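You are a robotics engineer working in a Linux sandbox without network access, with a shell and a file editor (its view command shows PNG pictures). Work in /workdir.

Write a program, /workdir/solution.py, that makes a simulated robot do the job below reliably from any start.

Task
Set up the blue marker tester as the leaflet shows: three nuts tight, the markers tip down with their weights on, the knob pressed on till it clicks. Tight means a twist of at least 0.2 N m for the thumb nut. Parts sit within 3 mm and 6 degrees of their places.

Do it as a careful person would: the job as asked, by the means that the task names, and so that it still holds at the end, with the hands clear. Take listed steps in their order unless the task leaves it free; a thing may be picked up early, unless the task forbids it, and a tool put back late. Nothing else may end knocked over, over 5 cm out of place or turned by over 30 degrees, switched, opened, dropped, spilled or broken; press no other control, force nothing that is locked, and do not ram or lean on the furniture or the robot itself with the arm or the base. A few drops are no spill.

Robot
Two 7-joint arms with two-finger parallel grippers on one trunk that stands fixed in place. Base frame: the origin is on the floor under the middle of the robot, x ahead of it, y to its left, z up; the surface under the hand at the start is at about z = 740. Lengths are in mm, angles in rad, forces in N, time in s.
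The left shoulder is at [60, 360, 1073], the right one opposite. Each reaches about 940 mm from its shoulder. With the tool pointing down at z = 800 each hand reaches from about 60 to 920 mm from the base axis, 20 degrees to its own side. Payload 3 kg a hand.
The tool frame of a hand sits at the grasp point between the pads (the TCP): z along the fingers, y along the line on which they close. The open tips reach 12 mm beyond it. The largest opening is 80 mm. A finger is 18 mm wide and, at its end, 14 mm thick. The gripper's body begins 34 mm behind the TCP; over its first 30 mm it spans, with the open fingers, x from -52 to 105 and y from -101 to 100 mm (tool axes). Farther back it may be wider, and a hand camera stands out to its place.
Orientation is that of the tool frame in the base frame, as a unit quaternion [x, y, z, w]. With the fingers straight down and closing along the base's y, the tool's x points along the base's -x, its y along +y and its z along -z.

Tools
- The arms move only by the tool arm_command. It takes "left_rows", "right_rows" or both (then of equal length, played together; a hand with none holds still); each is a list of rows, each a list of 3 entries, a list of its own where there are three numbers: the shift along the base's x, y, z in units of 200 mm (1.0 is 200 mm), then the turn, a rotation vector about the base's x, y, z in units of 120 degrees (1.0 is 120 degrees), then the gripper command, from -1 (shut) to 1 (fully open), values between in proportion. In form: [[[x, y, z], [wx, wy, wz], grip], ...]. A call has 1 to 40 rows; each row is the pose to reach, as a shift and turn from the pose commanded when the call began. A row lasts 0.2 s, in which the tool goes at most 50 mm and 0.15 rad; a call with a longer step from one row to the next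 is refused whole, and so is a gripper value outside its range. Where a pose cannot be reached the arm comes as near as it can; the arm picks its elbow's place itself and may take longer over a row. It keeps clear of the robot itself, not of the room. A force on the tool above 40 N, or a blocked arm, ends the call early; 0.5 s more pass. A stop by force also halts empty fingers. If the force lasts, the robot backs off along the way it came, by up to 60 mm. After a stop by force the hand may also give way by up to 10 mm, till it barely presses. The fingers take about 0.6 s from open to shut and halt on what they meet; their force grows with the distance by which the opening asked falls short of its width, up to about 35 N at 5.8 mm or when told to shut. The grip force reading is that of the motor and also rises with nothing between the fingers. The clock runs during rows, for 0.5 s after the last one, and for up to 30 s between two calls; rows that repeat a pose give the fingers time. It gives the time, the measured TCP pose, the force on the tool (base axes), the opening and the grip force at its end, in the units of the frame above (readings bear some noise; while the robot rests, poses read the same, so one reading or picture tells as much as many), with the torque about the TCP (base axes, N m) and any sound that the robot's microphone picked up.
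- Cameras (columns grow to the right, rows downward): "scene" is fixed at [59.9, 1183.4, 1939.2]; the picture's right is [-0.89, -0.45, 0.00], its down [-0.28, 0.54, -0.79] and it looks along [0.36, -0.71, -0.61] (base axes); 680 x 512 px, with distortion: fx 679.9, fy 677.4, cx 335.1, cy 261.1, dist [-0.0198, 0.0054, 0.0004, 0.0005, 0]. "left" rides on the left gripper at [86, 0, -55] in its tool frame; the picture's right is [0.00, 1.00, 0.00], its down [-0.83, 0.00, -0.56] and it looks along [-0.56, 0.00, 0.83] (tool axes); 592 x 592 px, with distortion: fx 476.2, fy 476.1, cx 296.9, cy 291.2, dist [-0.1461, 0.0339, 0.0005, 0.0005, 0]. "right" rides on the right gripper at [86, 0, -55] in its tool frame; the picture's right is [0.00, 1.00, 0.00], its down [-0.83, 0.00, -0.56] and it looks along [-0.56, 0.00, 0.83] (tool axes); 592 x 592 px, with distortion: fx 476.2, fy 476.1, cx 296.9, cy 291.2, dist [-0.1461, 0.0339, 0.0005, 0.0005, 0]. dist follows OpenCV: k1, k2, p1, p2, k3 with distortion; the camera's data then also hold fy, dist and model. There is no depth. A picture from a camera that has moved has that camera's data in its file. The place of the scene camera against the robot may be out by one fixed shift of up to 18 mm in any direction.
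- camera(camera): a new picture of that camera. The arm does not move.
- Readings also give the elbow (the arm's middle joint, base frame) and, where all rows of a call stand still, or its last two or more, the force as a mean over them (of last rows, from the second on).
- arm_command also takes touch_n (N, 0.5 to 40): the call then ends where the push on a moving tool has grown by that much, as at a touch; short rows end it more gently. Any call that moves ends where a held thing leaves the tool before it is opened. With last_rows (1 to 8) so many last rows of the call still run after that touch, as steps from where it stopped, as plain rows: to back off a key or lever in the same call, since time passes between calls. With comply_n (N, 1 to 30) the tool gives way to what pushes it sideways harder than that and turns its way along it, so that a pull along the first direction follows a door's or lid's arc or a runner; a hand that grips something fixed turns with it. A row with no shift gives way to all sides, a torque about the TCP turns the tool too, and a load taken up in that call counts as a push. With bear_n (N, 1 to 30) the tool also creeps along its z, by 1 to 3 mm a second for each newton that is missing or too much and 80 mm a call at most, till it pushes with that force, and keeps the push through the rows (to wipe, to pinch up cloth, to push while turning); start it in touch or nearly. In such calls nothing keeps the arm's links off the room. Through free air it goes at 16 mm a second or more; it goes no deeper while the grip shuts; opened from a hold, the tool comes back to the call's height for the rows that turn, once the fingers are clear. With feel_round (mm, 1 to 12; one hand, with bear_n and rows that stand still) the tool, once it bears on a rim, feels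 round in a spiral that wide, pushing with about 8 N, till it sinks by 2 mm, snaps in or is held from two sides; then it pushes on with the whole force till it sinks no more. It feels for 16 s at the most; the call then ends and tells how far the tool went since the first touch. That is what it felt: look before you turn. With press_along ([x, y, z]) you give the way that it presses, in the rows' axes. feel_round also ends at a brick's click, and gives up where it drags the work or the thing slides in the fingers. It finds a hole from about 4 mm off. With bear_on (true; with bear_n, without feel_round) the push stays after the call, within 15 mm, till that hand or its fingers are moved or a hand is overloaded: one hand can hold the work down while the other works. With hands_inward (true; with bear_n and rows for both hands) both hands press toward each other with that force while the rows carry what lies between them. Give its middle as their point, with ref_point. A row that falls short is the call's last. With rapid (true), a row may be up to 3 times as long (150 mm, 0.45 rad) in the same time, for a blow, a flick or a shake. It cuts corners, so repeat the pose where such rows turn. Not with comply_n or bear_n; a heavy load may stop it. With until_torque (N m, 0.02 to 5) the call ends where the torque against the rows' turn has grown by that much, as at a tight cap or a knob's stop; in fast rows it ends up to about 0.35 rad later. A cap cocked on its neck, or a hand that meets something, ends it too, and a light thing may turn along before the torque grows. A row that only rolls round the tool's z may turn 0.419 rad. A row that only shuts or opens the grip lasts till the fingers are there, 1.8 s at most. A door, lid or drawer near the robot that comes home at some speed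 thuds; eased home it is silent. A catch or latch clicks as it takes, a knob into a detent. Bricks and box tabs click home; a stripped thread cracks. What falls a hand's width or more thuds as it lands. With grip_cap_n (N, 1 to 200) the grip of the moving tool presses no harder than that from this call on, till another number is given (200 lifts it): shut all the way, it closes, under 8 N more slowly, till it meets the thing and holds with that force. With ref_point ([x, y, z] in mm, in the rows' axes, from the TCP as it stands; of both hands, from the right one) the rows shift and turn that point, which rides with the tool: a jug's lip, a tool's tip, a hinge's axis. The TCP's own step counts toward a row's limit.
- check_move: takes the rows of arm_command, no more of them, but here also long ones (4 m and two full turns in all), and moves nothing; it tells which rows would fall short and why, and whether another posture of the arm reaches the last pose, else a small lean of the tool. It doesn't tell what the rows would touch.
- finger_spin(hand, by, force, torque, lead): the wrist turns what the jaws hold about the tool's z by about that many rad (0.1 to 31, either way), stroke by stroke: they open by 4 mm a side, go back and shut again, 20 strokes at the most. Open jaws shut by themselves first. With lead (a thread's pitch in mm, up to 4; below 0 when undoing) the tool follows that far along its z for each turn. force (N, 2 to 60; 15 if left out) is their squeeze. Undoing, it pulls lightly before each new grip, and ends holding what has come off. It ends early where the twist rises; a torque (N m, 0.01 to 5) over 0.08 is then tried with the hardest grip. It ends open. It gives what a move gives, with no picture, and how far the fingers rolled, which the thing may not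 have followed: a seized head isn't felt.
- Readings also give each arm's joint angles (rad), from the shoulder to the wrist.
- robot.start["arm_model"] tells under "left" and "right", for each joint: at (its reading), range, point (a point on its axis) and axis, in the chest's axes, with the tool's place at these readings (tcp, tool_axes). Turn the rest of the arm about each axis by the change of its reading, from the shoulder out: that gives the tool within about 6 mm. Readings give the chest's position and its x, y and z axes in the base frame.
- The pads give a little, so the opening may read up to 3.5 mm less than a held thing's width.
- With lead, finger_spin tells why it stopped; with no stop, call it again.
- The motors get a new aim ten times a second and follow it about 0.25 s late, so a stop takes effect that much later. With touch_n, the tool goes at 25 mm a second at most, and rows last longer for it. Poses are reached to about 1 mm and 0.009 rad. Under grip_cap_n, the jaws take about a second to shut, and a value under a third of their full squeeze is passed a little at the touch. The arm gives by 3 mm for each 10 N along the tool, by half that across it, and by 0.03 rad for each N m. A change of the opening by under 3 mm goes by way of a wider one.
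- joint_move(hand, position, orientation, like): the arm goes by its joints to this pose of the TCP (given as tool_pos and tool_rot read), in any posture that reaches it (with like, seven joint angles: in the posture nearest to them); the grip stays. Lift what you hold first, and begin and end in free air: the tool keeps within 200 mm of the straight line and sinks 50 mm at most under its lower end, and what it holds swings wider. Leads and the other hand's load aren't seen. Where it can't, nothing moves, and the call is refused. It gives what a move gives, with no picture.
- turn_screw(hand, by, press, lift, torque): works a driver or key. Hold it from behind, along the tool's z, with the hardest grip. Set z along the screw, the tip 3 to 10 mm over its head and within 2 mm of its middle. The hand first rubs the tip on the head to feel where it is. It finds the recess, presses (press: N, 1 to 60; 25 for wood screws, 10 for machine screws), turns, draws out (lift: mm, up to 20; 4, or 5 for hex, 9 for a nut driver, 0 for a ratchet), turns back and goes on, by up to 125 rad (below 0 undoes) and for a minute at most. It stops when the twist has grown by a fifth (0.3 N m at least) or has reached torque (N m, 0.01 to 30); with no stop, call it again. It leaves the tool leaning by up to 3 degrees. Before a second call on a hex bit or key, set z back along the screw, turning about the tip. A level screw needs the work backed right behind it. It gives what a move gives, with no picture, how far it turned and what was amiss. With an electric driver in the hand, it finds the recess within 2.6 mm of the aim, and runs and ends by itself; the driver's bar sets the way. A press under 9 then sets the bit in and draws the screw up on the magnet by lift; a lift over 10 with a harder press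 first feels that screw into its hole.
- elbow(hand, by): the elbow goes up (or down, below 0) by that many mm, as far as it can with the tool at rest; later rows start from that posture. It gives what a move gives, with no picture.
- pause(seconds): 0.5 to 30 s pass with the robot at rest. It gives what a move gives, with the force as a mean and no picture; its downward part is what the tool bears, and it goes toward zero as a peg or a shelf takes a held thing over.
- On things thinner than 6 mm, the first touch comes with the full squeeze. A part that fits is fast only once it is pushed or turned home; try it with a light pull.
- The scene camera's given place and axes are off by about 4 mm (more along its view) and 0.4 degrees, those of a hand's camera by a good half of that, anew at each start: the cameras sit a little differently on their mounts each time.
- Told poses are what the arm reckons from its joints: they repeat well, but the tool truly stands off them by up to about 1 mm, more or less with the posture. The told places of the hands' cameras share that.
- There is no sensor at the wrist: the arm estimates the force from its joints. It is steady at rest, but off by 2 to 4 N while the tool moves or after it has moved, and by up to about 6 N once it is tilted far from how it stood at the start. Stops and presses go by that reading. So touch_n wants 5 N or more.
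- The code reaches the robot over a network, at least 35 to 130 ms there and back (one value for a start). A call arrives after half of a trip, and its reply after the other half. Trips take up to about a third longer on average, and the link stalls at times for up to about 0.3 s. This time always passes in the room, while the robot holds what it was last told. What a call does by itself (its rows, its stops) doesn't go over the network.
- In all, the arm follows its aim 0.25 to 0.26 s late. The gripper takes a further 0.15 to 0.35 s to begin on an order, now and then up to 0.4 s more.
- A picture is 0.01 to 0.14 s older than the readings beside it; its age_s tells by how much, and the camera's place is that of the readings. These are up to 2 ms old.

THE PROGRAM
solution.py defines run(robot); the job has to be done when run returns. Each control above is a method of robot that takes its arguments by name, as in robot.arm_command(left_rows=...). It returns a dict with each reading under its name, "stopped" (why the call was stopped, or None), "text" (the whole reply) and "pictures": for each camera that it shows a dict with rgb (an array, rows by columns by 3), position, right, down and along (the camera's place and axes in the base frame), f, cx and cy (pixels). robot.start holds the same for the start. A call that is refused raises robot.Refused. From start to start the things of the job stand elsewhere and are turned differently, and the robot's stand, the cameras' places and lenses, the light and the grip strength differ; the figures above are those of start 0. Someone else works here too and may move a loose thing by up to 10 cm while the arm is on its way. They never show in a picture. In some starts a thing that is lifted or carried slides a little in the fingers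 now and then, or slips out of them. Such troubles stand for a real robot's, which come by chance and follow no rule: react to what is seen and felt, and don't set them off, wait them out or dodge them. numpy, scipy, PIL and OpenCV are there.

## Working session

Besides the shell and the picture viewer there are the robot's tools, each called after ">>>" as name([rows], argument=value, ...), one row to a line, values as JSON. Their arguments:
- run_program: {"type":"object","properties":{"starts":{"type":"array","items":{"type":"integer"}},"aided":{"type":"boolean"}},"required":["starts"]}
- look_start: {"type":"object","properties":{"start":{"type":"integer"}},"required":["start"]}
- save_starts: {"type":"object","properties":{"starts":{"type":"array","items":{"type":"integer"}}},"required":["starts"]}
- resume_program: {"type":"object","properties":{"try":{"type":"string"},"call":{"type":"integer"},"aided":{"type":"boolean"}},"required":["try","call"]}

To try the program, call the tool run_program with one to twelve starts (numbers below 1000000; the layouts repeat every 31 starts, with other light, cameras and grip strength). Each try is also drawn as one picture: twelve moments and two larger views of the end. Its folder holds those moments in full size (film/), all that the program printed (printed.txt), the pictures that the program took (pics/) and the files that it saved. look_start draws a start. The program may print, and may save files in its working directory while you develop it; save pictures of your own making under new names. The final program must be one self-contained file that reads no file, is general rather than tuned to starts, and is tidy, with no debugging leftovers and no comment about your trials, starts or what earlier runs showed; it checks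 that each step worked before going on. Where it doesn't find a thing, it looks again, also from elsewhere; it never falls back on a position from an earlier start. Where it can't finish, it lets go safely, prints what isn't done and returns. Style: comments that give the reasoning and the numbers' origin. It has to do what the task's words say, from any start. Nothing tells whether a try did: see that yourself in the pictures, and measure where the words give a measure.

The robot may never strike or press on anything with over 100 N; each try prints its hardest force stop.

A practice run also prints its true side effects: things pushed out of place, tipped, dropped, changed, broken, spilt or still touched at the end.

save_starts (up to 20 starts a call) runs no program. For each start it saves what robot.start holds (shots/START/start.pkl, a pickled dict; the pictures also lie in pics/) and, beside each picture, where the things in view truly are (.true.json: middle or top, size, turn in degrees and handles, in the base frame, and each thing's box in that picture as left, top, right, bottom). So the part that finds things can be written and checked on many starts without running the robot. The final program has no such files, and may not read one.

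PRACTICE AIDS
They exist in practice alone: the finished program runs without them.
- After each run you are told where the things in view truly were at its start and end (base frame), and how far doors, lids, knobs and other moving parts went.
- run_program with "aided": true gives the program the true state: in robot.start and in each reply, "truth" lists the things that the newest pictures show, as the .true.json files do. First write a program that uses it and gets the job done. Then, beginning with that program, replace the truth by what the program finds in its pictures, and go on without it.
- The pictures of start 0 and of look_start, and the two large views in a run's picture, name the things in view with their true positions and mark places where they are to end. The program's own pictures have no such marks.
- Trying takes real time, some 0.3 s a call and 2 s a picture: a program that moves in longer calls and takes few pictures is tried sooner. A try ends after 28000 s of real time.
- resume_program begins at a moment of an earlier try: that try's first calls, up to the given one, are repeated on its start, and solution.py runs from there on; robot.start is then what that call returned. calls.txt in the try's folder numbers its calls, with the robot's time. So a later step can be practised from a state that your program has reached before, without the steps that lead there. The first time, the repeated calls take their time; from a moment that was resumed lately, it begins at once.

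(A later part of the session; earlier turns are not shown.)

```bash
cd /workdir; cat src/s9_job.py
```

```text
# ---------------------------------------------------------------- the job

# The survey: where the left and the right camera go, from the tester's middle, and the hands' yaw and
# pitch. From 400 mm over the mat each place is seen twice or more; the last two stops look straight
# down into the gap behind the tester.
SURVEY = (((-270, 400), (-270, 20), 0, 18), ((-270, 200), (-270, -200), 0, 18),
          ((-90, 170), (-70, -220), 0, 15), ((-70, 400), (-90, 20), 0, 15),
          ((110, 380), (110, 20), 180, 34), ((110, 170), (110, -190), 180, 34))
SURVEY_SHIFTS = (0, 0), (-25, -50), (20, 50), (-40, 20), (10, -90)  # so that no survey repeats the last
HOVER = 18      # mm over a mouth from which the camera sees past the held part
TIGHT = 0.2     # N m, as the task asks
NEARLY_OFF = 2.7  # mm: the 3 that are allowed, less what the pictures may err
MOST_FAILURES = 6  # of one step


class Job:
    def __init__(self, robot):
        self.hands, self.scene, self.steps = Hands(robot), Scene(), leaflet()
        self.surveys, self.exact = 0, False

    @property
    def undone(self):
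        return [step for step in self.steps if not step.thing]

    def work(self):
        """Whatever goes wrong, the answer is the same: empty the hands, look at everything again, go on."""
        while self.undone and self.undone[0].failures < MOST_FAILURES:
            try:
                self.empty_hands()
                self.survey()
                for thing in self.scene.urgent(self.undone):
                    self.get_out(thing)
                for step in self.undone:
                    self.perform(step)
                self.exact = self.inspect()
            except Trouble as trouble:
                print(f'Looking again: {trouble}.')
                for step in self.undone[:1]:
                    step.failures += 1

    def empty_hands(self):
        """Sets down what is held, and lifts both hands clear."""
        for arm in self.hands.arms.values():
            if arm.thing:
                arm.look_past_load()
                self.set_down(arm, self.scene.parking_place(arm))
            elif not arm.opening:
                arm.let_go()
            arm.park(self.scene.room())

    def finish(self):
        """Leaves the hands empty and clear. What can't be taken to a bare place is lowered where it is."""
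        for attempt in range(4):
            with contextlib.suppress(Trouble):
                for arm in self.hands.arms.values():
                    if arm.thing and attempt > 1:
                        arm.feel(arm.pose, arm.pose.at_height(TABLE))
                        arm.let_go()
                return self.empty_hands()

    # ---- looking

    def rough_centre(self):
        """The tester is the one large blue thing in the first pictures."""
        if self.scene.tester:
            return self.scene.tester.pose.p[:2]
        views = [View(picture, Pose(picture['position'], np.array([picture[axis] for axis in ('right', 'down', 'along')]).T),
                      colour_cast([picture])) for picture in self.hands.robot.start['pictures'].values()]
        return footprint_matches(TESTER, *blue_maps(views), range(-45, 45, 5))[0].p[:2]

    def survey(self):
        centre = self.rough_centre() + SURVEY_SHIFTS[self.surveys % len(SURVEY_SHIFTS)]
        self.surveys += 1
        shots = {arm: [] for arm in self.hands.arms.values()}
        for *places, yaw, pitch in SURVEY:
            paths = {arm: arm.leg(arm.pose, looking_from(arm.side, np.r_[centre + at, TABLE + 400], yaw, pitch), opening=80)
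                     for arm, at in zip(shots, places)}
            stop = self.hands.drive({arm: rows + rows[-1:] * 2 for arm, rows in paths.items()})
            if stop:
                raise Trouble(f'an arm met something: {stop}')
            for arm in shots:
                shots[arm].append(arm.picture())
        for arm in shots:
            if not arm.mount:
                pictures = [picture for picture, _, _ in shots[arm]]
                arm.mount, arm.cast = true_mount(pictures[:3], arm.width)[0], colour_cast(pictures)
        self.scene.take_stock([arm.view(*shot) for arm in shots for shot in shots[arm]])

    def examine(self, arm, thing, tool, opening=None, reach=9):
        """Looks at a thing from close by, and gives its pose or None. If it isn't as expected, or
        leans on something, a second picture from another side decides."""
        scene, views = self.scene.less(arm.thing), []
        room, relief = scene.room(), scene.relief(thing)
        top = thing.pose.p + max(thing.skin(4)[:, 2].max() - thing.pose.p[2] - 20, 0) * UP
        while len(views) < 2:
            arm.travel(room, vantage(room, relief, arm.side, tool, opening or arm.width, top, views, arm.bulk), opening)
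            views.append(arm.look_past_load() if arm.thing else arm.look())
            seen = scene.find_again(thing, views, reach)
            if seen and agree(thing.kind, seen, thing.pose, 4) and not leans(seen):
                break
        return seen

    def follow(self, arm, thing, tool, reach=9):
        """Notes where a thing that was just moved has come to."""
        seen = self.examine(arm, thing, tool, reach=reach)
        if not seen:
            raise self.lose(thing)
        thing.pose = seen

    def lose(self, thing):
        self.scene.things.remove(thing)
        self.scene.ghosts.append(thing)
        return Trouble(f'the {thing.kind.name} is not where it was')

    def look_at_weights(self):
        """Two views from opposite sides, so that the camera's errors cancel, each trued to the tester."""
        scene, centre = self.scene, self.scene.goal(self.steps[-2]).p
        room, views = scene.room(), []
        arm = self.hands.use(nearer_side(centre), room)
        for yaw in 180, 0:
            arm.travel(room, vantage(room, scene.relief(), arm.side, Pose(centre + 90 * UP, about_z(yaw) @ DOWN), 60, centre), 60)
            views.append(arm.look())
            views[-1].camera = scene.drift(views[-1]).inverse() @ views[-1].camera
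        return views

    def inspect(self):
        """The plays of bar, bush and marker add up at the weights, and if these sit right, so does all
        that is under them. One that is nearly 3 mm off is shifted. Tells whether all are within that."""
        for tries_left in 4, 3, 2, 1, 0:
            views, offs = self.look_at_weights(), {}
            for step in self.steps[-3:]:
                weight, goal = step.thing, self.scene.goal(step)
                seen, score = self.scene.refit(weight, views)
                if score < SEEN or abs(seen.p[2] - goal.p[2]) > 3:
                    weight.fitted, step.thing = False, None
                    raise Trouble(f'{step.title} is not on its marker')
                offs[step] = (seen.p - goal.p) * [1, 1, 0]
                weight.pose = goal.shifted(offs[step])
            astray = [step for step, off in offs.items() if np.linalg.norm(off) > NEARLY_OFF]
            if not astray or not tries_left:
                return max(map(np.linalg.norm, offs.values())) < 3
            for step in astray:
                self.tip_over(step, offs[step])

    def tip_over(self, step, off):
        """A loaded marker leans away from its tip and may slide its bush to the end of their play. The weight
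        then stands 3 mm off, and more by 0.7 times what the tip is off. Leaning to the other side, it stands
        off by as much less, and the bush stays put if it is left right over the tip."""
        weight, step.thing = step.thing, None
        weight.fitted = False
        tip = np.clip((np.linalg.norm(off) - 3) / 0.7, 0.2, 0.9)
        plan = plan_move(self.scene.room(weight), weight, seated_at(WEIGHT, weight.pose, 20))
        if arm := plan and self.take(weight, plan, lift=0):
            weight.pose = self.scene.goal(step).shifted(-(1.5 + tip) * unit(off))
            arm.thing = None
            arm.move(arm.pose.shifted((weight.pose.p - arm.load.p) * [1, 1, 0]), 2)
            arm.let_go()
        weight.fitted, step.thing = True, weight

    # ---- moving parts

    def take(self, thing, plan, lift=18):
        """Grips a thing and gives the arm; gives None if it lies otherwise than the plan has it."""
        scene, kind = self.scene, thing.kind
        arm = self.hands.use(plan.side, scene.room())
        seen = self.examine(arm, thing, plan.pick, plan.opening)
        if not seen:
            # A part that a new survey has found again at a doubtful place is tried by touch.
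            if not haunted(scene.ghosts, kind, thing.pose):
                raise self.lose(thing)
            seen = thing.pose
        moved, same = change(kind, thing.pose, seen), agree(kind, seen, thing.pose, 6)
        thing.pose, pick, room = seen, moved @ plan.pick, scene.room(thing)
        if not same or room.sinking(arm.side, pick.p[None], pick.R[None], kind.width, plan.opening)[0, 0] > 0.5:
            return None
        barred, thing.barred = thing.barred, (*thing.barred, (plan.side, plan.grasp.pitch))
        arm.travel(scene.room(), pick.shifted(18 * approach(pick.R) + 10 * UP), plan.opening)
        if arm.land(room, pick) > 3:
            raise Trouble(f'the fingers met something at the {kind.name}')
        arm.set_fingers(0)
        if not arm.grips(kind):
            raise self.lose(thing)
        # The pads centre the part between them and square it up.
        arm.thing, arm.grasp, arm.source, thing.barred = thing, plan.grasp, moved @ plan.source, barred
        arm.held = Pose(arm.pose.inverse()(seen.p) * [1, 0, 1], plan.grasp.tool.R.T)
        arm.move(arm.pose.shifted(lift * approach(pick.R)), 8)
        return arm

    def set_down(self, arm, target):
        thing = arm.thing
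        if arm.land(self.scene.room(thing), arm.carrying(target), beyond=3) > 12:
            raise Trouble(f'the place meant for the {thing.kind.name} is taken')
        thing.pose = target if target is arm.source else at_rest(thing.kind, arm.load)
        thing.lodged, thing.barred = False, ()
        arm.let_go()

    def set_aside(self, thing, plan):
        if arm := self.take(thing, plan):
            self.set_down(arm, plan.target)
            thing.moves += 1
            self.follow(arm, thing, arm.pose.shifted(-20 * UP))

    def rake(self, thing, marker, plan):
        """Draws a part out with a marker, stroke by stroke, till a hand can get at it with room to spare."""
        arm = self.take(marker, plan)
        if not arm:
            return
        scene = self.scene.less(marker)
        rake = functools.partial(Rake, scene.relief(thing), arm.side)
        stroke = rake(arm.held, thing).plan()
        for _ in range(20):
            if not stroke:
                break
            self.follow(arm, thing, stroke[1].shifted(40 * UP), reach=24)
            aside, task = self.scene.plan_aside(thing), rake(arm.held, thing)
            stroke = None if aside and (aside.picking < 7 or task.arrived) else task.plan()
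            if stroke:
                start, end, place = stroke
                arm.travel(scene.room(), start.shifted(38 * UP))
                if not arm.feel(arm.pose, start):
                    arm.feel(start, end)
                    thing.pose, thing.barred = at_rest(thing.kind, Pose([*place, 0], thing.pose.R)), ()
                # Backing off first keeps the marker from dragging the part up with it.
                back = arm.pose.shifted(2 * unit(start.p - end.p))
                arm.feel(arm.pose, back, back.shifted(38 * UP), force=2 * TOUCH)
        arm.look_past_load()
        self.set_down(arm, arm.source)

    def make_way(self, thing):
        """Sets aside the thing or the next one that is in its way. Raking is better than laying markers down."""
        found = self.scene.next_aside(thing)
        if (not found or found[0].kind is MARKER or len(thing.barred) > 1) and (tool := self.scene.choose_rake(thing)):
            self.rake(thing, *tool)
        elif found:
            self.set_aside(*found)
        else:
            thing.barred = ()
            raise Trouble(f'no way to get at the {thing.kind.name}')

    def get_out(self, thing):
        moves = thing.moves
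        for _ in range(10):
            if thing.moves == moves:
                self.make_way(thing)

    def fetch(self, step):
        """Gets the step's part into a hand, in a grasp with which it can be fitted."""
        for _ in range(14):
            thing, plan = self.scene.choose(step)
            if not thing:
                raise Trouble(f'no {step.kind.name} is to be seen')
            if not plan:
                self.make_way(thing)
            elif arm := self.take(thing, plan):
                return arm, plan
        raise Trouble(f'no grasp suits the {step.kind.name}')

    # ---- fitting parts

    def perform(self, step):
        goal = self.scene.goal(step)
        thing = next((thing for thing in self.parts_for_goal(step)), None)
        if not thing:
            arm, plan = self.fetch(step)
            thing = arm.thing
            self.insert(arm, step, arm.carrying(plan.target))
            self.check(arm, step, thing, step.left_over)
        if step.kind is NUT:
            self.check(self.tighten(step, thing), step, thing, 0)
        thing.pose, thing.fitted, step.thing = goal, True, thing
        print(f'Fitted {step.title}.')

    def parts_for_goal(self, step):
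        """After trouble, the part may be at its place already."""
        for thing in self.scene.parts_for(step):
            off = thing.pose.p - self.scene.goal(step).p
            if np.hypot(*off[:2]) < 5 and -3 < off[2] < step.left_over + 2.5 and (self.hands.clicked or step.kind is not KNOB):
                yield thing

    def aim(self, arm, step, room):
        """From the hover, gives the tool poses that have the part upright at the mouth and at the goal."""
        for _ in range(3):
            goal, mouth = self.scene.sight(step, arm.look_past_load(), arm.thing)
            upright = change(step.kind, arm.load, goal) @ arm.load
            entry = arm.carrying(Pose(mouth - step.kind.bottom * UP, upright.R))
            length, angle = sweep(arm.side, arm.pose, entry.shifted(HOVER * UP))
            if length < 5 and angle < 0.05:
                break
            arm.travel(room, entry.shifted(HOVER * UP))
        return entry, arm.carrying(upright).shifted(step.left_over * UP)

    def insert(self, arm, step, place):
        """Lowers the part by touch. Once it is 5 mm in, it is steered to its place on the tester: parts with
        play would else add their errors up. If it stops short, the hand feels round for the way in."""
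        thing, room = arm.thing, self.scene.room(arm.thing)
        arm.travel(room, place.shifted((step.depth - step.left_over + HOVER) * UP))
        for attempt in range(3):
            entry, home = self.aim(arm, step, room)
            thing.pose, thing.lodged = self.scene.goal(step).shifted(step.left_over * UP), True
            arm.move(entry.shifted(4 * UP), 8)
            inside = entry.shifted(-min(5, step.depth - step.left_over) * UP)
            if inside.p[2] < home.p[2] + 8:
                arm.feel(arm.pose, inside, home, home.shifted(-4 * UP), force=TOUCH + 6 * (step.kind is KNOB))
            elif not arm.feel(arm.pose, inside, home.shifted(3 * UP)):
                arm.seat(home, [(x, 0) for x in NUDGES.get(step.kind, [0])])
            if self.short(arm, step, home) and attempt:
                arm.play([(arm.pose, 0)] * 2, bear_n=12 + 10 * (step.kind is KNOB), feel_round=4, press_along=[0, 0, -1])
                arm.feel(arm.pose, arm.pose.at_height(home.p[2] - 4))
            if not self.short(arm, step, home):
                return arm.let_go()
            arm.move(entry.shifted(HOVER * UP), 8)
        raise Trouble(f"{step.title} doesn't go home")

    def short(self, arm, step, home):
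        if step.kind is KNOB:
            return not self.hands.clicked
        return arm.pose.p[2] - home.p[2] > (1.8 if step.kind is NUT else 3)

    def check(self, arm, step, thing, height):
        """Looks whether the part, now let go, sits where it should."""
        goal = thing.pose = self.scene.goal(step).shifted(height * UP)
        self.follow(arm, thing, arm.pose.shifted(-20 * UP))
        if not agree(step.kind, thing.pose, goal, 4, 6):
            raise Trouble(f"{step.title} doesn't sit right")

    def tighten(self, step, nut):
        """Turns a nut down stroke by stroke, within the angle in which the hand has room."""
        side, start, degrees = plan_strokes(self.scene.room(nut), self.scene.goal(step))
        if not degrees:
            raise Trouble(f'no room to turn {step.title}')
        arm, wide = self.hands.use(side, self.scene.room()), NUT.width + RELEASE
        seen = self.examine(arm, nut, start, wide)
        if not seen:
            raise self.lose(nut)
        start = start.shifted((seen.p - self.scene.goal(step).p) * [1, 1, 0])
        arm.travel(self.scene.room(), start.shifted(28 * UP), wide)
        if arm.land(self.scene.room(nut), start) > 3:
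            raise Trouble(f'the fingers met something at {step.title}')
        arm.set_fingers(0)
        if not arm.grips(NUT):
            raise Trouble(f'{step.title} is not on its thread')
        # All but the last tenth of a turn of the thread runs free.
        stroke, free = np.radians(degrees), 2 * np.pi * (step.left_over / PITCH - 0.1)
        if seen.p[2] > self.scene.goal(step).p[2] + step.left_over / 2:
            strokes = int(free / stroke) + 1
            arm.run_down(free / strokes, strokes)
        # The torque that is asked must be met twice, since one reading may be wrong. Two more strokes
        # then add a margin, as far as the pads hold.
        met = 0
        for _ in range(int(free / min(stroke, np.pi / 2)) + 4):
            met += arm.twist(min(stroke, np.pi / 2), TIGHT)
            if met == 2:
                for _ in range(2):
                    arm.twist(min(stroke, 1.1), TIGHT + 0.15)
                arm.let_go()
                return arm
        raise Trouble(f"{step.title} doesn't get tight")


def run(robot):
    job = Job(robot)
    try:
        job.work()
    finally:
        job.finish()
        if job.undone:
            print('Not done: ' + ', '.join(step.title for step in job.undone) + '.')
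        else:
            print('The tester is set up.' if job.exact else 'All is fitted, but a weight may be over 3 mm off its place.')
```

```bash
cd /workdir; cat src/s7_arm.py; cat src/s8_scene.py
```

```text
# ---------------------------------------------------------------- the arms

ROW_SHIFT, ROW_TURN = 45, 0.14  # mm and radians per row, a little under the robot's limits
ROW_ROLL = 0.4                  # the same for a row that only rolls about the fingers
SLOW_ROLL = 0.065               # at this pace the torque reads true to 0.05 N m
TOUCH = 8                       # N; the force reading is off by up to 4 N in motion
ALOFT = 1060                    # a height at which a hand is clear of everything


class Trouble(Exception):
    """Something didn't go as planned; the scene has to be looked at again."""


class Hands:
    """The two arms and their latest readings."""

    def __init__(self, robot):
        self.robot, self.readings = robot, robot.start
        self.clicked = False
        self.arms = {side: Arm(self, side) for side in SIDES}

    def drive(self, paths, **options):
        """Plays rows of (pose, opening) for one arm or both. Gives the reason of a stop, or None."""
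        origins = {arm: arm.pose for arm in paths}
        length = max(map(len, paths.values()))
        for first in range(0, length, 40):
            rows = {}
            for arm, path in paths.items():
                origin = origins[arm]
                piece = (path + path[-1:] * length)[first:min(first + 40, length)]
                rows[arm.side + '_rows'] = [[((pose.p - origin.p) / 200).tolist(),
                                             (turn_vector(pose.R @ origin.R.T) / np.radians(120)).tolist(),
                                             min(float(opening), 80) / 40 - 1] for pose, opening in piece]
                origins[arm], arm.opening = piece[-1]
            try:
                self.readings = self.robot.arm_command(**rows, **options)
            except self.robot.Refused as refusal:
                raise Trouble(f'a move was refused: {refusal}') from None
            self.clicked |= bool(re.search('heard:.*(snap|click)', self.readings['text']))
            if self.readings['stopped']:
                return self.readings['stopped']
        return None

    def use(self, side, room):
        """One arm works at a time; the other waits well to its own side."""
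        for arm in self.arms.values():
            if arm.side != side:
                arm.park(room)
        return self.arms[side]


class Arm:
    def __init__(self, hands, side):
        self.hands, self.side = hands, side
        self.opening = self.width           # as last told
        self.mount, self.cast = None, None  # of its camera, once they are measured
        self.thing, self.held = None, None  # what it holds, and that thing's pose in the tool frame
        self.grasp, self.source = None, None  # how it took that thing, and from where

    def reading(self, name):
        return self.hands.readings[f'{self.side}_{name}']

    @property
    def pose(self):
        return Pose(self.reading('tool_pos'), Rotation.from_quat(self.reading('tool_rot')).as_matrix())

    @property
    def width(self):
        return self.reading('grip_width')

    @property
    def load(self):
        """The pose of what it holds."""
        return self.pose @ self.held

    @property
    def bulk(self):
        """Points on what it holds, in the tool frame, or None."""
        return self.held(self.thing.kind.shape.skin(4)) if self.thing else None

    def carrying(self, pose):
        """The tool pose that gives this pose to what it holds."""
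        return pose @ self.held.inverse()

    def leg(self, start, end, step=ROW_SHIFT, opening=None):
        """The rows of a straight move."""
        length, angle = sweep(self.side, start, end)
        count = int(max(length / step, angle / ROW_TURN)) + 1
        return [(Pose(p, R), self.opening if opening is None else opening)
                for p, R in zip(*between(self.side, start, end, np.arange(1, count + 1) / count))]

    def play(self, rows, **options):
        """Plays rows; only a stop that the options ask for is no trouble."""
        stop = self.hands.drive({self: rows}, **options)
        if self.thing and ('left the tool' in (stop or '') or not self.grips(self.thing.kind)):
            name, self.thing = self.thing.kind.name, None
            raise Trouble(f'the {name} slipped out of the {self.side} hand')
        if stop and (not options or 'passed its limit' in stop):
            raise Trouble(f'the {self.side} arm met something: {stop}')
        return stop

    def grips(self, kind):
        """The pads give, so the opening reads up to 3.5 mm less than what they hold."""
        return kind.width - 4.5 < self.width < kind.width + 3

    def move(self, end, step=20):
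        rows = self.leg(self.pose, end, step)
        self.play(rows + rows[-1:])

    def feel(self, *corners, force=TOUCH):
        """Goes slowly from corner to corner, and tells whether it met something on the way."""
        rows = [row for start, end in zip(corners, corners[1:]) for row in self.leg(start, end, 5)]
        return bool(self.play(rows + rows[-1:], touch_n=force))

    def seat(self, home, nudges):
        """Visits places beside home, 3 mm above it, and comes down at the last. Each call starts from the
        measured pose, so these halts also take out the arm's error."""
        for nudge in nudges:
            met = self.feel(self.pose, home.shifted([*nudge, 3]))
        last = self.pose if met else home.shifted([*nudge, 3])
        self.feel(self.pose, last, last.at_height(home.p[2] - 4))

    def regrip_rows(self, start, angle):
        """The rows that let go of a nut, roll back by the angle and grip it again."""
        wide = NUT.width + RELEASE
        back = roll_rows(start, angle, wide, ROW_ROLL)
        return [(start, wide), *back, (back[-1][0], 0)]

    def run_down(self, angle, strokes):
        """Turns a nut down the free part of its thread."""
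        down = roll_rows(self.pose, -angle, 0, ROW_ROLL)
        self.play((down + down[-1:] + self.regrip_rows(down[-1][0], angle)) * strokes)

    def twist(self, angle, torque):
        """One stroke on a nut, slow enough for the torque to read true. Tells whether it met the torque."""
        start = self.pose
        met = self.play(roll_rows(start, -angle, 0, SLOW_ROLL), until_torque=torque)
        self.play(self.regrip_rows(self.pose, sweep(self.side, start, self.pose)[1]))
        return bool(met)

    def set_fingers(self, opening):
        self.play([(self.pose, opening)])

    def let_go(self):
        """Opens the fingers a little, and draws them off along their own line."""
        self.thing = None
        self.set_fingers(self.width + RELEASE + 1)
        self.move(self.pose.shifted(20 * approach(self.pose.R)), 8)

    def travel(self, room, end, opening=None):
        """Up, across and down. The arm lags, so it rests for a row or two at each corner."""
        start = self.pose
        widths = sorted([self.width, self.width if opening is None else opening])
        corners, rows = [start, *route(room, self.side, start, end, *widths, self.bulk), end], []
        for i, (here, there) in enumerate(zip(corners, corners[1:])):
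            if i % 2:
                rows += self.leg(here, there, opening=opening)
            elif np.linalg.norm(there.p - here.p) > 0.5:
                rows += rows[-1:] + self.leg(here, there, 20, opening if i else None)
            else:
                continue
            rows += rows[-1:]
        self.play(rows)
        length, angle = sweep(self.side, self.pose, end)
        if length > 8 or angle > 0.08:
            raise Trouble(f'the {self.side} arm fell short of its aim by {length:.0f} mm')

    def land(self, room, end, beyond=0):
        """Comes down to a pose, by touch wherever the hand is within 6 mm of something. Gives the mm that it fell short."""
        near = room.sinking(self.side, end.p[None], end.R[None], self.width, self.width, self.bulk)[0, 2]
        above = end.shifted(18 * approach(end.R))
        top = above.shifted(max(10, near - 12) * UP)
        self.travel(room, top)
        self.feel(top, above, end.shifted(-beyond * UP))
        return self.pose.p[2] - end.p[2]

    def park(self, room):
        place = Pose([400, 480 * SIDES[self.side], ALOFT], DOWN)
        if np.linalg.norm(self.pose.p - place.p) > 20:
            self.travel(room, place)

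    def picture(self):
        return self.hands.robot.camera(camera=self.side)['pictures'][self.side], self.pose, self.width

    def view(self, picture, tool, width, *blind):
        return View(picture, tool @ self.mount, self.cast, [*map(tool, finger_hulls(width)), *blind])

    def look(self):
        return self.view(*self.picture())

    def look_past_load(self):
        """Takes a picture, and corrects from it how the part sits between the pads: they fix it across, but
        it may have slid down or swung between them. Gives the view of what lies beyond."""
        kind, shot = self.thing.kind, self.picture()
        across = self.pose.R[:, 1]
        axes = np.array([unit(np.cross(across, UP)), across, approach(self.pose.R)]).T
        views = [self.view(*shot).closer(self.load.p, kind.size + 20, 2.5)]
        fits = [fit(kind.shape, self.load, views, [1, 0.15, 0.8, 0.4, 0.8, 0.4], WIDE, axes=axes)]
        for slide, swung in itertools.product((0, 5, 10), (0, -9, 9)):
            start = self.pose.shifted(-slide * UP) @ Pose(R=turn([0, np.radians(swung), 0])) @ self.held
            pose, score = fit(kind.shape, start, views, [1, 0.15, 2, 0.4, 3, 0.4], WIDE, axes=axes)
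            # One view confuses slide and swing a little, so a fit that has moved must be clearly better.
            fits.append((pose, score - 0.06 - 0.005 * slide))
        pose, score = max(fits, key=lambda found: found[1])
        if score > SEEN:
            self.held = self.pose.inverse() @ pose
        return self.view(*shot, self.load(kind.shape.skin(4)))


def roll_rows(start, angle, opening, step):
    """The rows of a turn about the vertical. Only a hand that stands straight may roll faster than it turns."""
    axis, step = (-start.axis, step) if start.tilt > 178.5 else (UP, min(step, ROW_TURN))
    return [(Pose(start.p, turn(a * axis) @ start.R), opening) for a in np.linspace(0, angle, int(abs(angle) / step) + 2)[1:]]


def looking_from(side, eye, yaw, pitch):
    """The tool pose that puts the camera at eye, or as near to it as the arm reaches."""
    R = about_z(yaw) @ turn([0, np.radians(pitch), 0]) @ DOWN
    return within_reach(side, Pose(eye - R @ NOMINAL_MOUNT.p, R), SPAN - 10)


# ---------------------------------------------------------------- the scene

MOVABLE = MARKER, PILLAR, DISC, BAR, *SMALL_KINDS  # those that are the most trouble to move come first
DEAR = 14  # the price of a move above which it is better to set the part down elsewhere first


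class Scene:
    """What is known about the things on the table, and what can be done with them."""

    def __init__(self):
        self.things, self.ghosts, self.ground, self.tester = [], [], BARE_TABLE, None

    def without(self, *gone):
        return [thing for thing in self.things if thing not in gone]

    def less(self, *gone):
        """The scene as it would be without some things."""
        other = copy.copy(self)
        other.things = self.without(*gone)
        return other

    def relief(self, *gone):
        return Relief(self.ground, self.without(*gone))

    def room(self, *gone):
        return Room(self.relief(*gone))

    def loose(self, *kinds):
        return [thing for thing in self.things if thing.kind in kinds and not thing.fitted]

    def missing(self, *kinds):
        return [kind for kind in kinds for _ in range(kind.count - sum(thing.kind is kind for thing in self.things))]

    def goal(self, step):
        return self.tester.pose @ Pose([*step.at, step.seat])

    # ---- seeing

    def take_stock(self, views):
        """Keeps what still lies where it lay, and looks for the rest: the large things by their
        footprints, pillars and markers on the board, and then all that is left anywhere."""
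        first = not self.tester
        if first:
            self.tester = Thing(TESTER, find_flat(TESTER, views, *blue_maps(views), range(-45, 45, 5))[0], fitted=True)
            self.things = [self.tester]
        else:
            steady(views, [self.tester, *self.loose(BOARD)], self.relief())
        for thing in self.loose(BOARD, *MOVABLE):
            pose = self.find_again(thing, views)
            if not pose:
                self.things.remove(thing)
            elif not agree(thing.kind, pose, thing.pose, 2):
                thing.pose = pose
        covered, bare = mat_maps(views)
        for kind in self.missing(BOARD, DISC, BAR):
            self.find_large(kind, views, covered, bare)
        if first:
            steady(views, self.things, self.relief())
            for thing in self.things:
                thing.pose = fit(thing.kind.shape, thing.pose, views, FLAT, cover=self.relief(thing))[0]
            self.ground = foreign_ground(covered, bare, self.relief(), self.tester.pose)
        self.find_racked(views)
        self.things += find_parts(views, self.things, self.ground, self.missing(*SMALL_KINDS, PILLAR, MARKER), self.ghosts)
        self.name_colours(views)

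    def find_large(self, kind, views, covered, bare):
        known = self.relief()
        free = known.heights == TABLE
        yaws = {BOARD: range(-180, 180, 4), DISC: [0], BAR: range(0, 180, 4)}[kind]
        pose, score = find_flat(kind, views, covered * free, np.maximum(bare, 0.7 * ~free).astype(np.float32), yaws, known)
        if score > SEEN:
            self.things.append(Thing(kind, pose))

    def find_racked(self, views):
        for board in self.loose(BOARD):
            places = [Thing(PILLAR, board.pose @ Pose([*at, 35])) for at in PILLAR_PEGS]
            places += [Thing(MARKER, board.pose @ Pose([*at, 70])) for at in RACK_HOLES]
            vacant = [thing for thing in places if all(
                np.linalg.norm(thing.pose.p - other.pose.p) > 14 for other in self.loose(thing.kind))]
            for thing, (pose, score) in sorted(((thing, self.refit(thing, views)) for thing in vacant), key=lambda entry: -entry[1][1]):
                if score > SEEN and self.missing(thing.kind):
                    self.things.append(Thing(thing.kind, pose))

    def name_colours(self, views):
        """There is one marker of each colour; those without a name get the names that suit them best."""
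        markers = [marker for marker in self.loose(MARKER) if not marker.colour]
        shares = [colour_shares(views, marker.pose, self.relief(marker)) for marker in markers]
        names = itertools.permutations({'black', 'blue', 'red'} - {thing.colour for thing in self.things}, len(markers))
        for marker, name in zip(markers, max(names, key=lambda order: sum(map(dict.get, shares, order)))):
            marker.colour = name

    def refit(self, thing, views):
        """The fit of a thing from the pose that it should have, and its score."""
        kind, cover = thing.kind, self.relief(thing)
        if thing.lodged:
            doubt = [1, 1, 3, 2, 2, 0.5]
        else:
            doubt = [3, 3, 0, *[2 * (kind in (PILLAR, MARKER) and thing.pose.tilt < 20)] * 2, 3]
        # Of a tall part the upper end is what shows, and what matters.
        focus = thing.pose([0, 0, max(kind.top - 20, 0) * (thing.pose.tilt < 20) * kind.turned])
        near = best_views(views, focus, cover) if len(views) > 2 and kind.turned else views
        density = 1.4 if len(views) > 2 else 2.2
        return fit(kind.shape, thing.pose, [view.closer(thing.pose.p, kind.size + 20, density) for view in near],
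                   doubt, (12, *WIDE), cover)

    def find_again(self, thing, views, reach=9):
        """Where the views show a thing that was known before, or None if it isn't there."""
        if thing.lodged or thing.kind.size > 30:
            pose, score = self.refit(thing, views)
            return pose if score > SEEN else None
        site = Site(views, thing.pose.p, self.without(thing), self.relief(thing), thing.kind.size + 13 + reach)
        worth, pose = site.identify(thing.kind, reach, thing.pose) if site.views else (0, None)
        return pose if worth > LIKELY else None

    def drift(self, view, *gone):
        """The arm's reckoning is off by up to 1 mm, by its posture. This gives the shift from the map to
        where the tester and the parts that sit snugly on it are for the arm as it stands."""
        anchors = [thing for thing in self.things if thing.fitted and thing.kind in (TESTER, KNOB, DISC, NUT, PILLAR)]
        centre = self.tester.pose.p
        return fit(Group(anchors, centre), Pose(centre), [view], [1.2, 1.2, 0.5, 0, 0, 0.2], (12, *WIDE),
                   self.relief(*gone))[0] @ Pose(-centre)

    def sight(self, step, view, held):
        """A step's goal, and the middle of the mouth that leads to it, as this view shows them."""
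        drift = self.drift(view, held)
        mouth = self.tester.pose([*step.at, step.mouth])
        mate = min((thing for thing in self.things if thing.fitted and thing.kind is step.mate),
                   key=lambda thing: np.linalg.norm(thing.pose.p - mouth))
        play = 2 if step.mate is MARKER else 0.8
        seen = fit(mate.kind.shape, drift @ mate.pose, [view.closer(drift(mouth), 24, 2.5)], [play, play, 0.2, 0, 0, 0],
                   WIDE, self.relief(mate, held))[0]
        mouth = seen(mate.pose.inverse()(mouth))
        goal = drift @ self.goal(step)
        # What sits in or on a part with play is set at its place on the tester all the same.
        return goal.shifted((mouth - goal.p) * [1, 1, 0] * (step.mate is TESTER and step.kind is not BAR)), mouth

    # ---- planning

    def parts_for(self, step):
        """Those nearest to the tester come first, since it grows round them."""
        return sorted((thing for thing in self.loose(step.kind) if thing.colour == step.colour),
                      key=lambda thing: np.linalg.norm((thing.pose.p - self.tester.pose.p)[:2]))

    def riders(self, thing):
        """The parts that lie or lean on a thing."""
        top = grown(Relief(BARE_TABLE, [thing]).heights, 1.5)
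        found = []
        for other in self.loose(*MOVABLE):
            points = other.skin()
            below = top[cell_of(points)]
            aloft = leans(other.pose) or points[:, 2].min() > TABLE + 3
            if aloft and other.pose.p[2] > thing.pose.p[2] - 3 * (not leans(thing.pose)) and other is not thing and np.any(
                    (below > TABLE) & (np.abs(points[:, 2] - below) < 2.5)):
                found.append(other)
        return found

    def choose(self, step):
        """A part for the step and the plan that takes it straight to its place; None for what there isn't."""
        offers = []
        for thing in self.parts_for(step):
            rests = seated_at(step.kind, self.goal(step).shifted(step.left_over * UP), step.depth + 30)
            plan = None if self.riders(thing) else plan_move(self.room(thing), thing, rests)
            if plan and (plan.price < DEAR or thing.moves):
                return thing, plan
            aside = self.plan_aside(thing)
            if plan and not (aside and aside.price + 8 < plan.price):
                offers.append((plan.price, thing, plan))
            else:
                offers.append((aside.price + 8 if aside else 99, thing, None))
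        return min(offers, key=lambda offer: offer[0])[1:] if offers else (None, None)

    def plan_aside(self, thing, *gone):
        """The plan that sets a thing down on a bare place, were those others gone."""
        if any(rider not in gone for rider in self.riders(thing)):
            return None
        room = self.room(thing, *gone)
        return plan_move(room, thing, self.rests(room, thing))

    def rests(self, room, thing):
        goal = self.tester.pose.p
        return on_table(room, thing, free_spots(self.relief(thing), thing.kind, thing.pose.p, goal), goal)

    def parking_place(self, arm):
        """Where a hand can best set down what it holds. An upright marker can only go back to its rack."""
        kind, room, bound, best = arm.thing.kind, self.room(arm.thing), 99, arm.source
        for extra, ps, Rs, rise in self.rests(room, arm.thing)(arm.grasp) if kind is not MARKER or best.tilt > 20 else ():
            bound, place, _ = room.cheapest(arm.side, ps, Rs, extra + posture_prices(arm.side, ps, Rs, rise),
                                            kind.width, [kind.width + RELEASE], bound)
            best = place @ arm.grasp.tool.inverse() if place else best
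        return best

    def neighbours(self, thing):
        return [other for kind in MOVABLE for other in self.loose(kind) if other is not thing
                and np.linalg.norm(other.pose.p - thing.pose.p) < other.kind.size + 130]

    def next_aside(self, thing, waiting=()):
        """What has to be set aside next so that this thing can be, with its plan; None if there is no way."""
        plan = self.plan_aside(thing)
        if plan and plan.price < 2 * DEAR:
            return thing, plan
        gone = [other for other in self.neighbours(thing) if other not in waiting]
        freest = self.plan_aside(thing, *gone) if len(waiting) < 3 else None
        for other in list(gone) if freest else ():
            trial = self.plan_aside(thing, *(rest for rest in gone if rest is not other))
            if trial and trial.price < max(1.5 * DEAR, freest.price + 4):
                gone.remove(other)
        for other in gone[::-1] if freest else ():
            found = self.next_aside(other, (*waiting, thing))
            if found:
                return found
        return (thing, plan) if plan else None

    def choose_rake(self, thing):
        """A marker and the plan to take it, such that it can rake this thing out; None if there is no way.
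        The hand leans outward for reach, with its camera on top."""
        if thing.kind not in SMALL_KINDS or self.riders(thing):
            return None
        sides = sorted(SIDES, key=lambda side: side != nearer_side(thing.pose.p))
        markers = sorted(self.loose(MARKER), key=lambda marker: np.linalg.norm(marker.pose.p - thing.pose.p))
        for side, pitch, marker in itertools.product(sides, (37, 20), markers):
            stay = seated_at(MARKER, marker.pose, 60)
            plan = plan_move(self.room(marker), marker,
                             lambda grasp: stay(grasp) * bool(grasp.pitch == pitch and grasp.tool.p[2] > 50), [side])
            if plan and Rake(self.relief(thing, marker), side, plan.grasp.tool.inverse(), thing).plan():
                return marker, plan
        return None

    def urgent(self, steps):
        """Goes through the steps in thought, and gives the parts that had better be set aside at once:
        they won't go straight to their places, and will be harder to get at when they are due."""
        future, found = self, []
        for step in steps:
            thing, plan = future.choose(step)
            if thing and not plan:
                now, then = self.plan_aside(thing), future.plan_aside(thing)
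                if not then or now and now.price + 1 < then.price:
                    found.append(thing)
            future = future.less(thing)
            future.things.append(Thing(step.kind, self.goal(step), fitted=True))
        return found


def leans(pose):
    return abs(pose.tilt - 90 * round(pose.tilt / 90)) > 4


def change(kind, old, new):
    """The least motion that takes a part from one pose to another that looks the same as new."""
    if kind.turned:
        R = swing(old.axis, new.axis * (-1 if kind.two_ended and new.axis @ old.axis < 0 else 1))
    else:
        R = min((new.R @ about_z(a) @ old.R.T for a in (0, 180)), key=lambda R: -np.trace(R))
    return Pose(new.p, R) @ Pose(-old.p)


def agree(kind, one, other, mm, degrees=10):
    return (np.linalg.norm(one.p - other.p) < mm
            and np.degrees(np.linalg.norm(turn_vector(change(kind, one, other).R))) < degrees)
```

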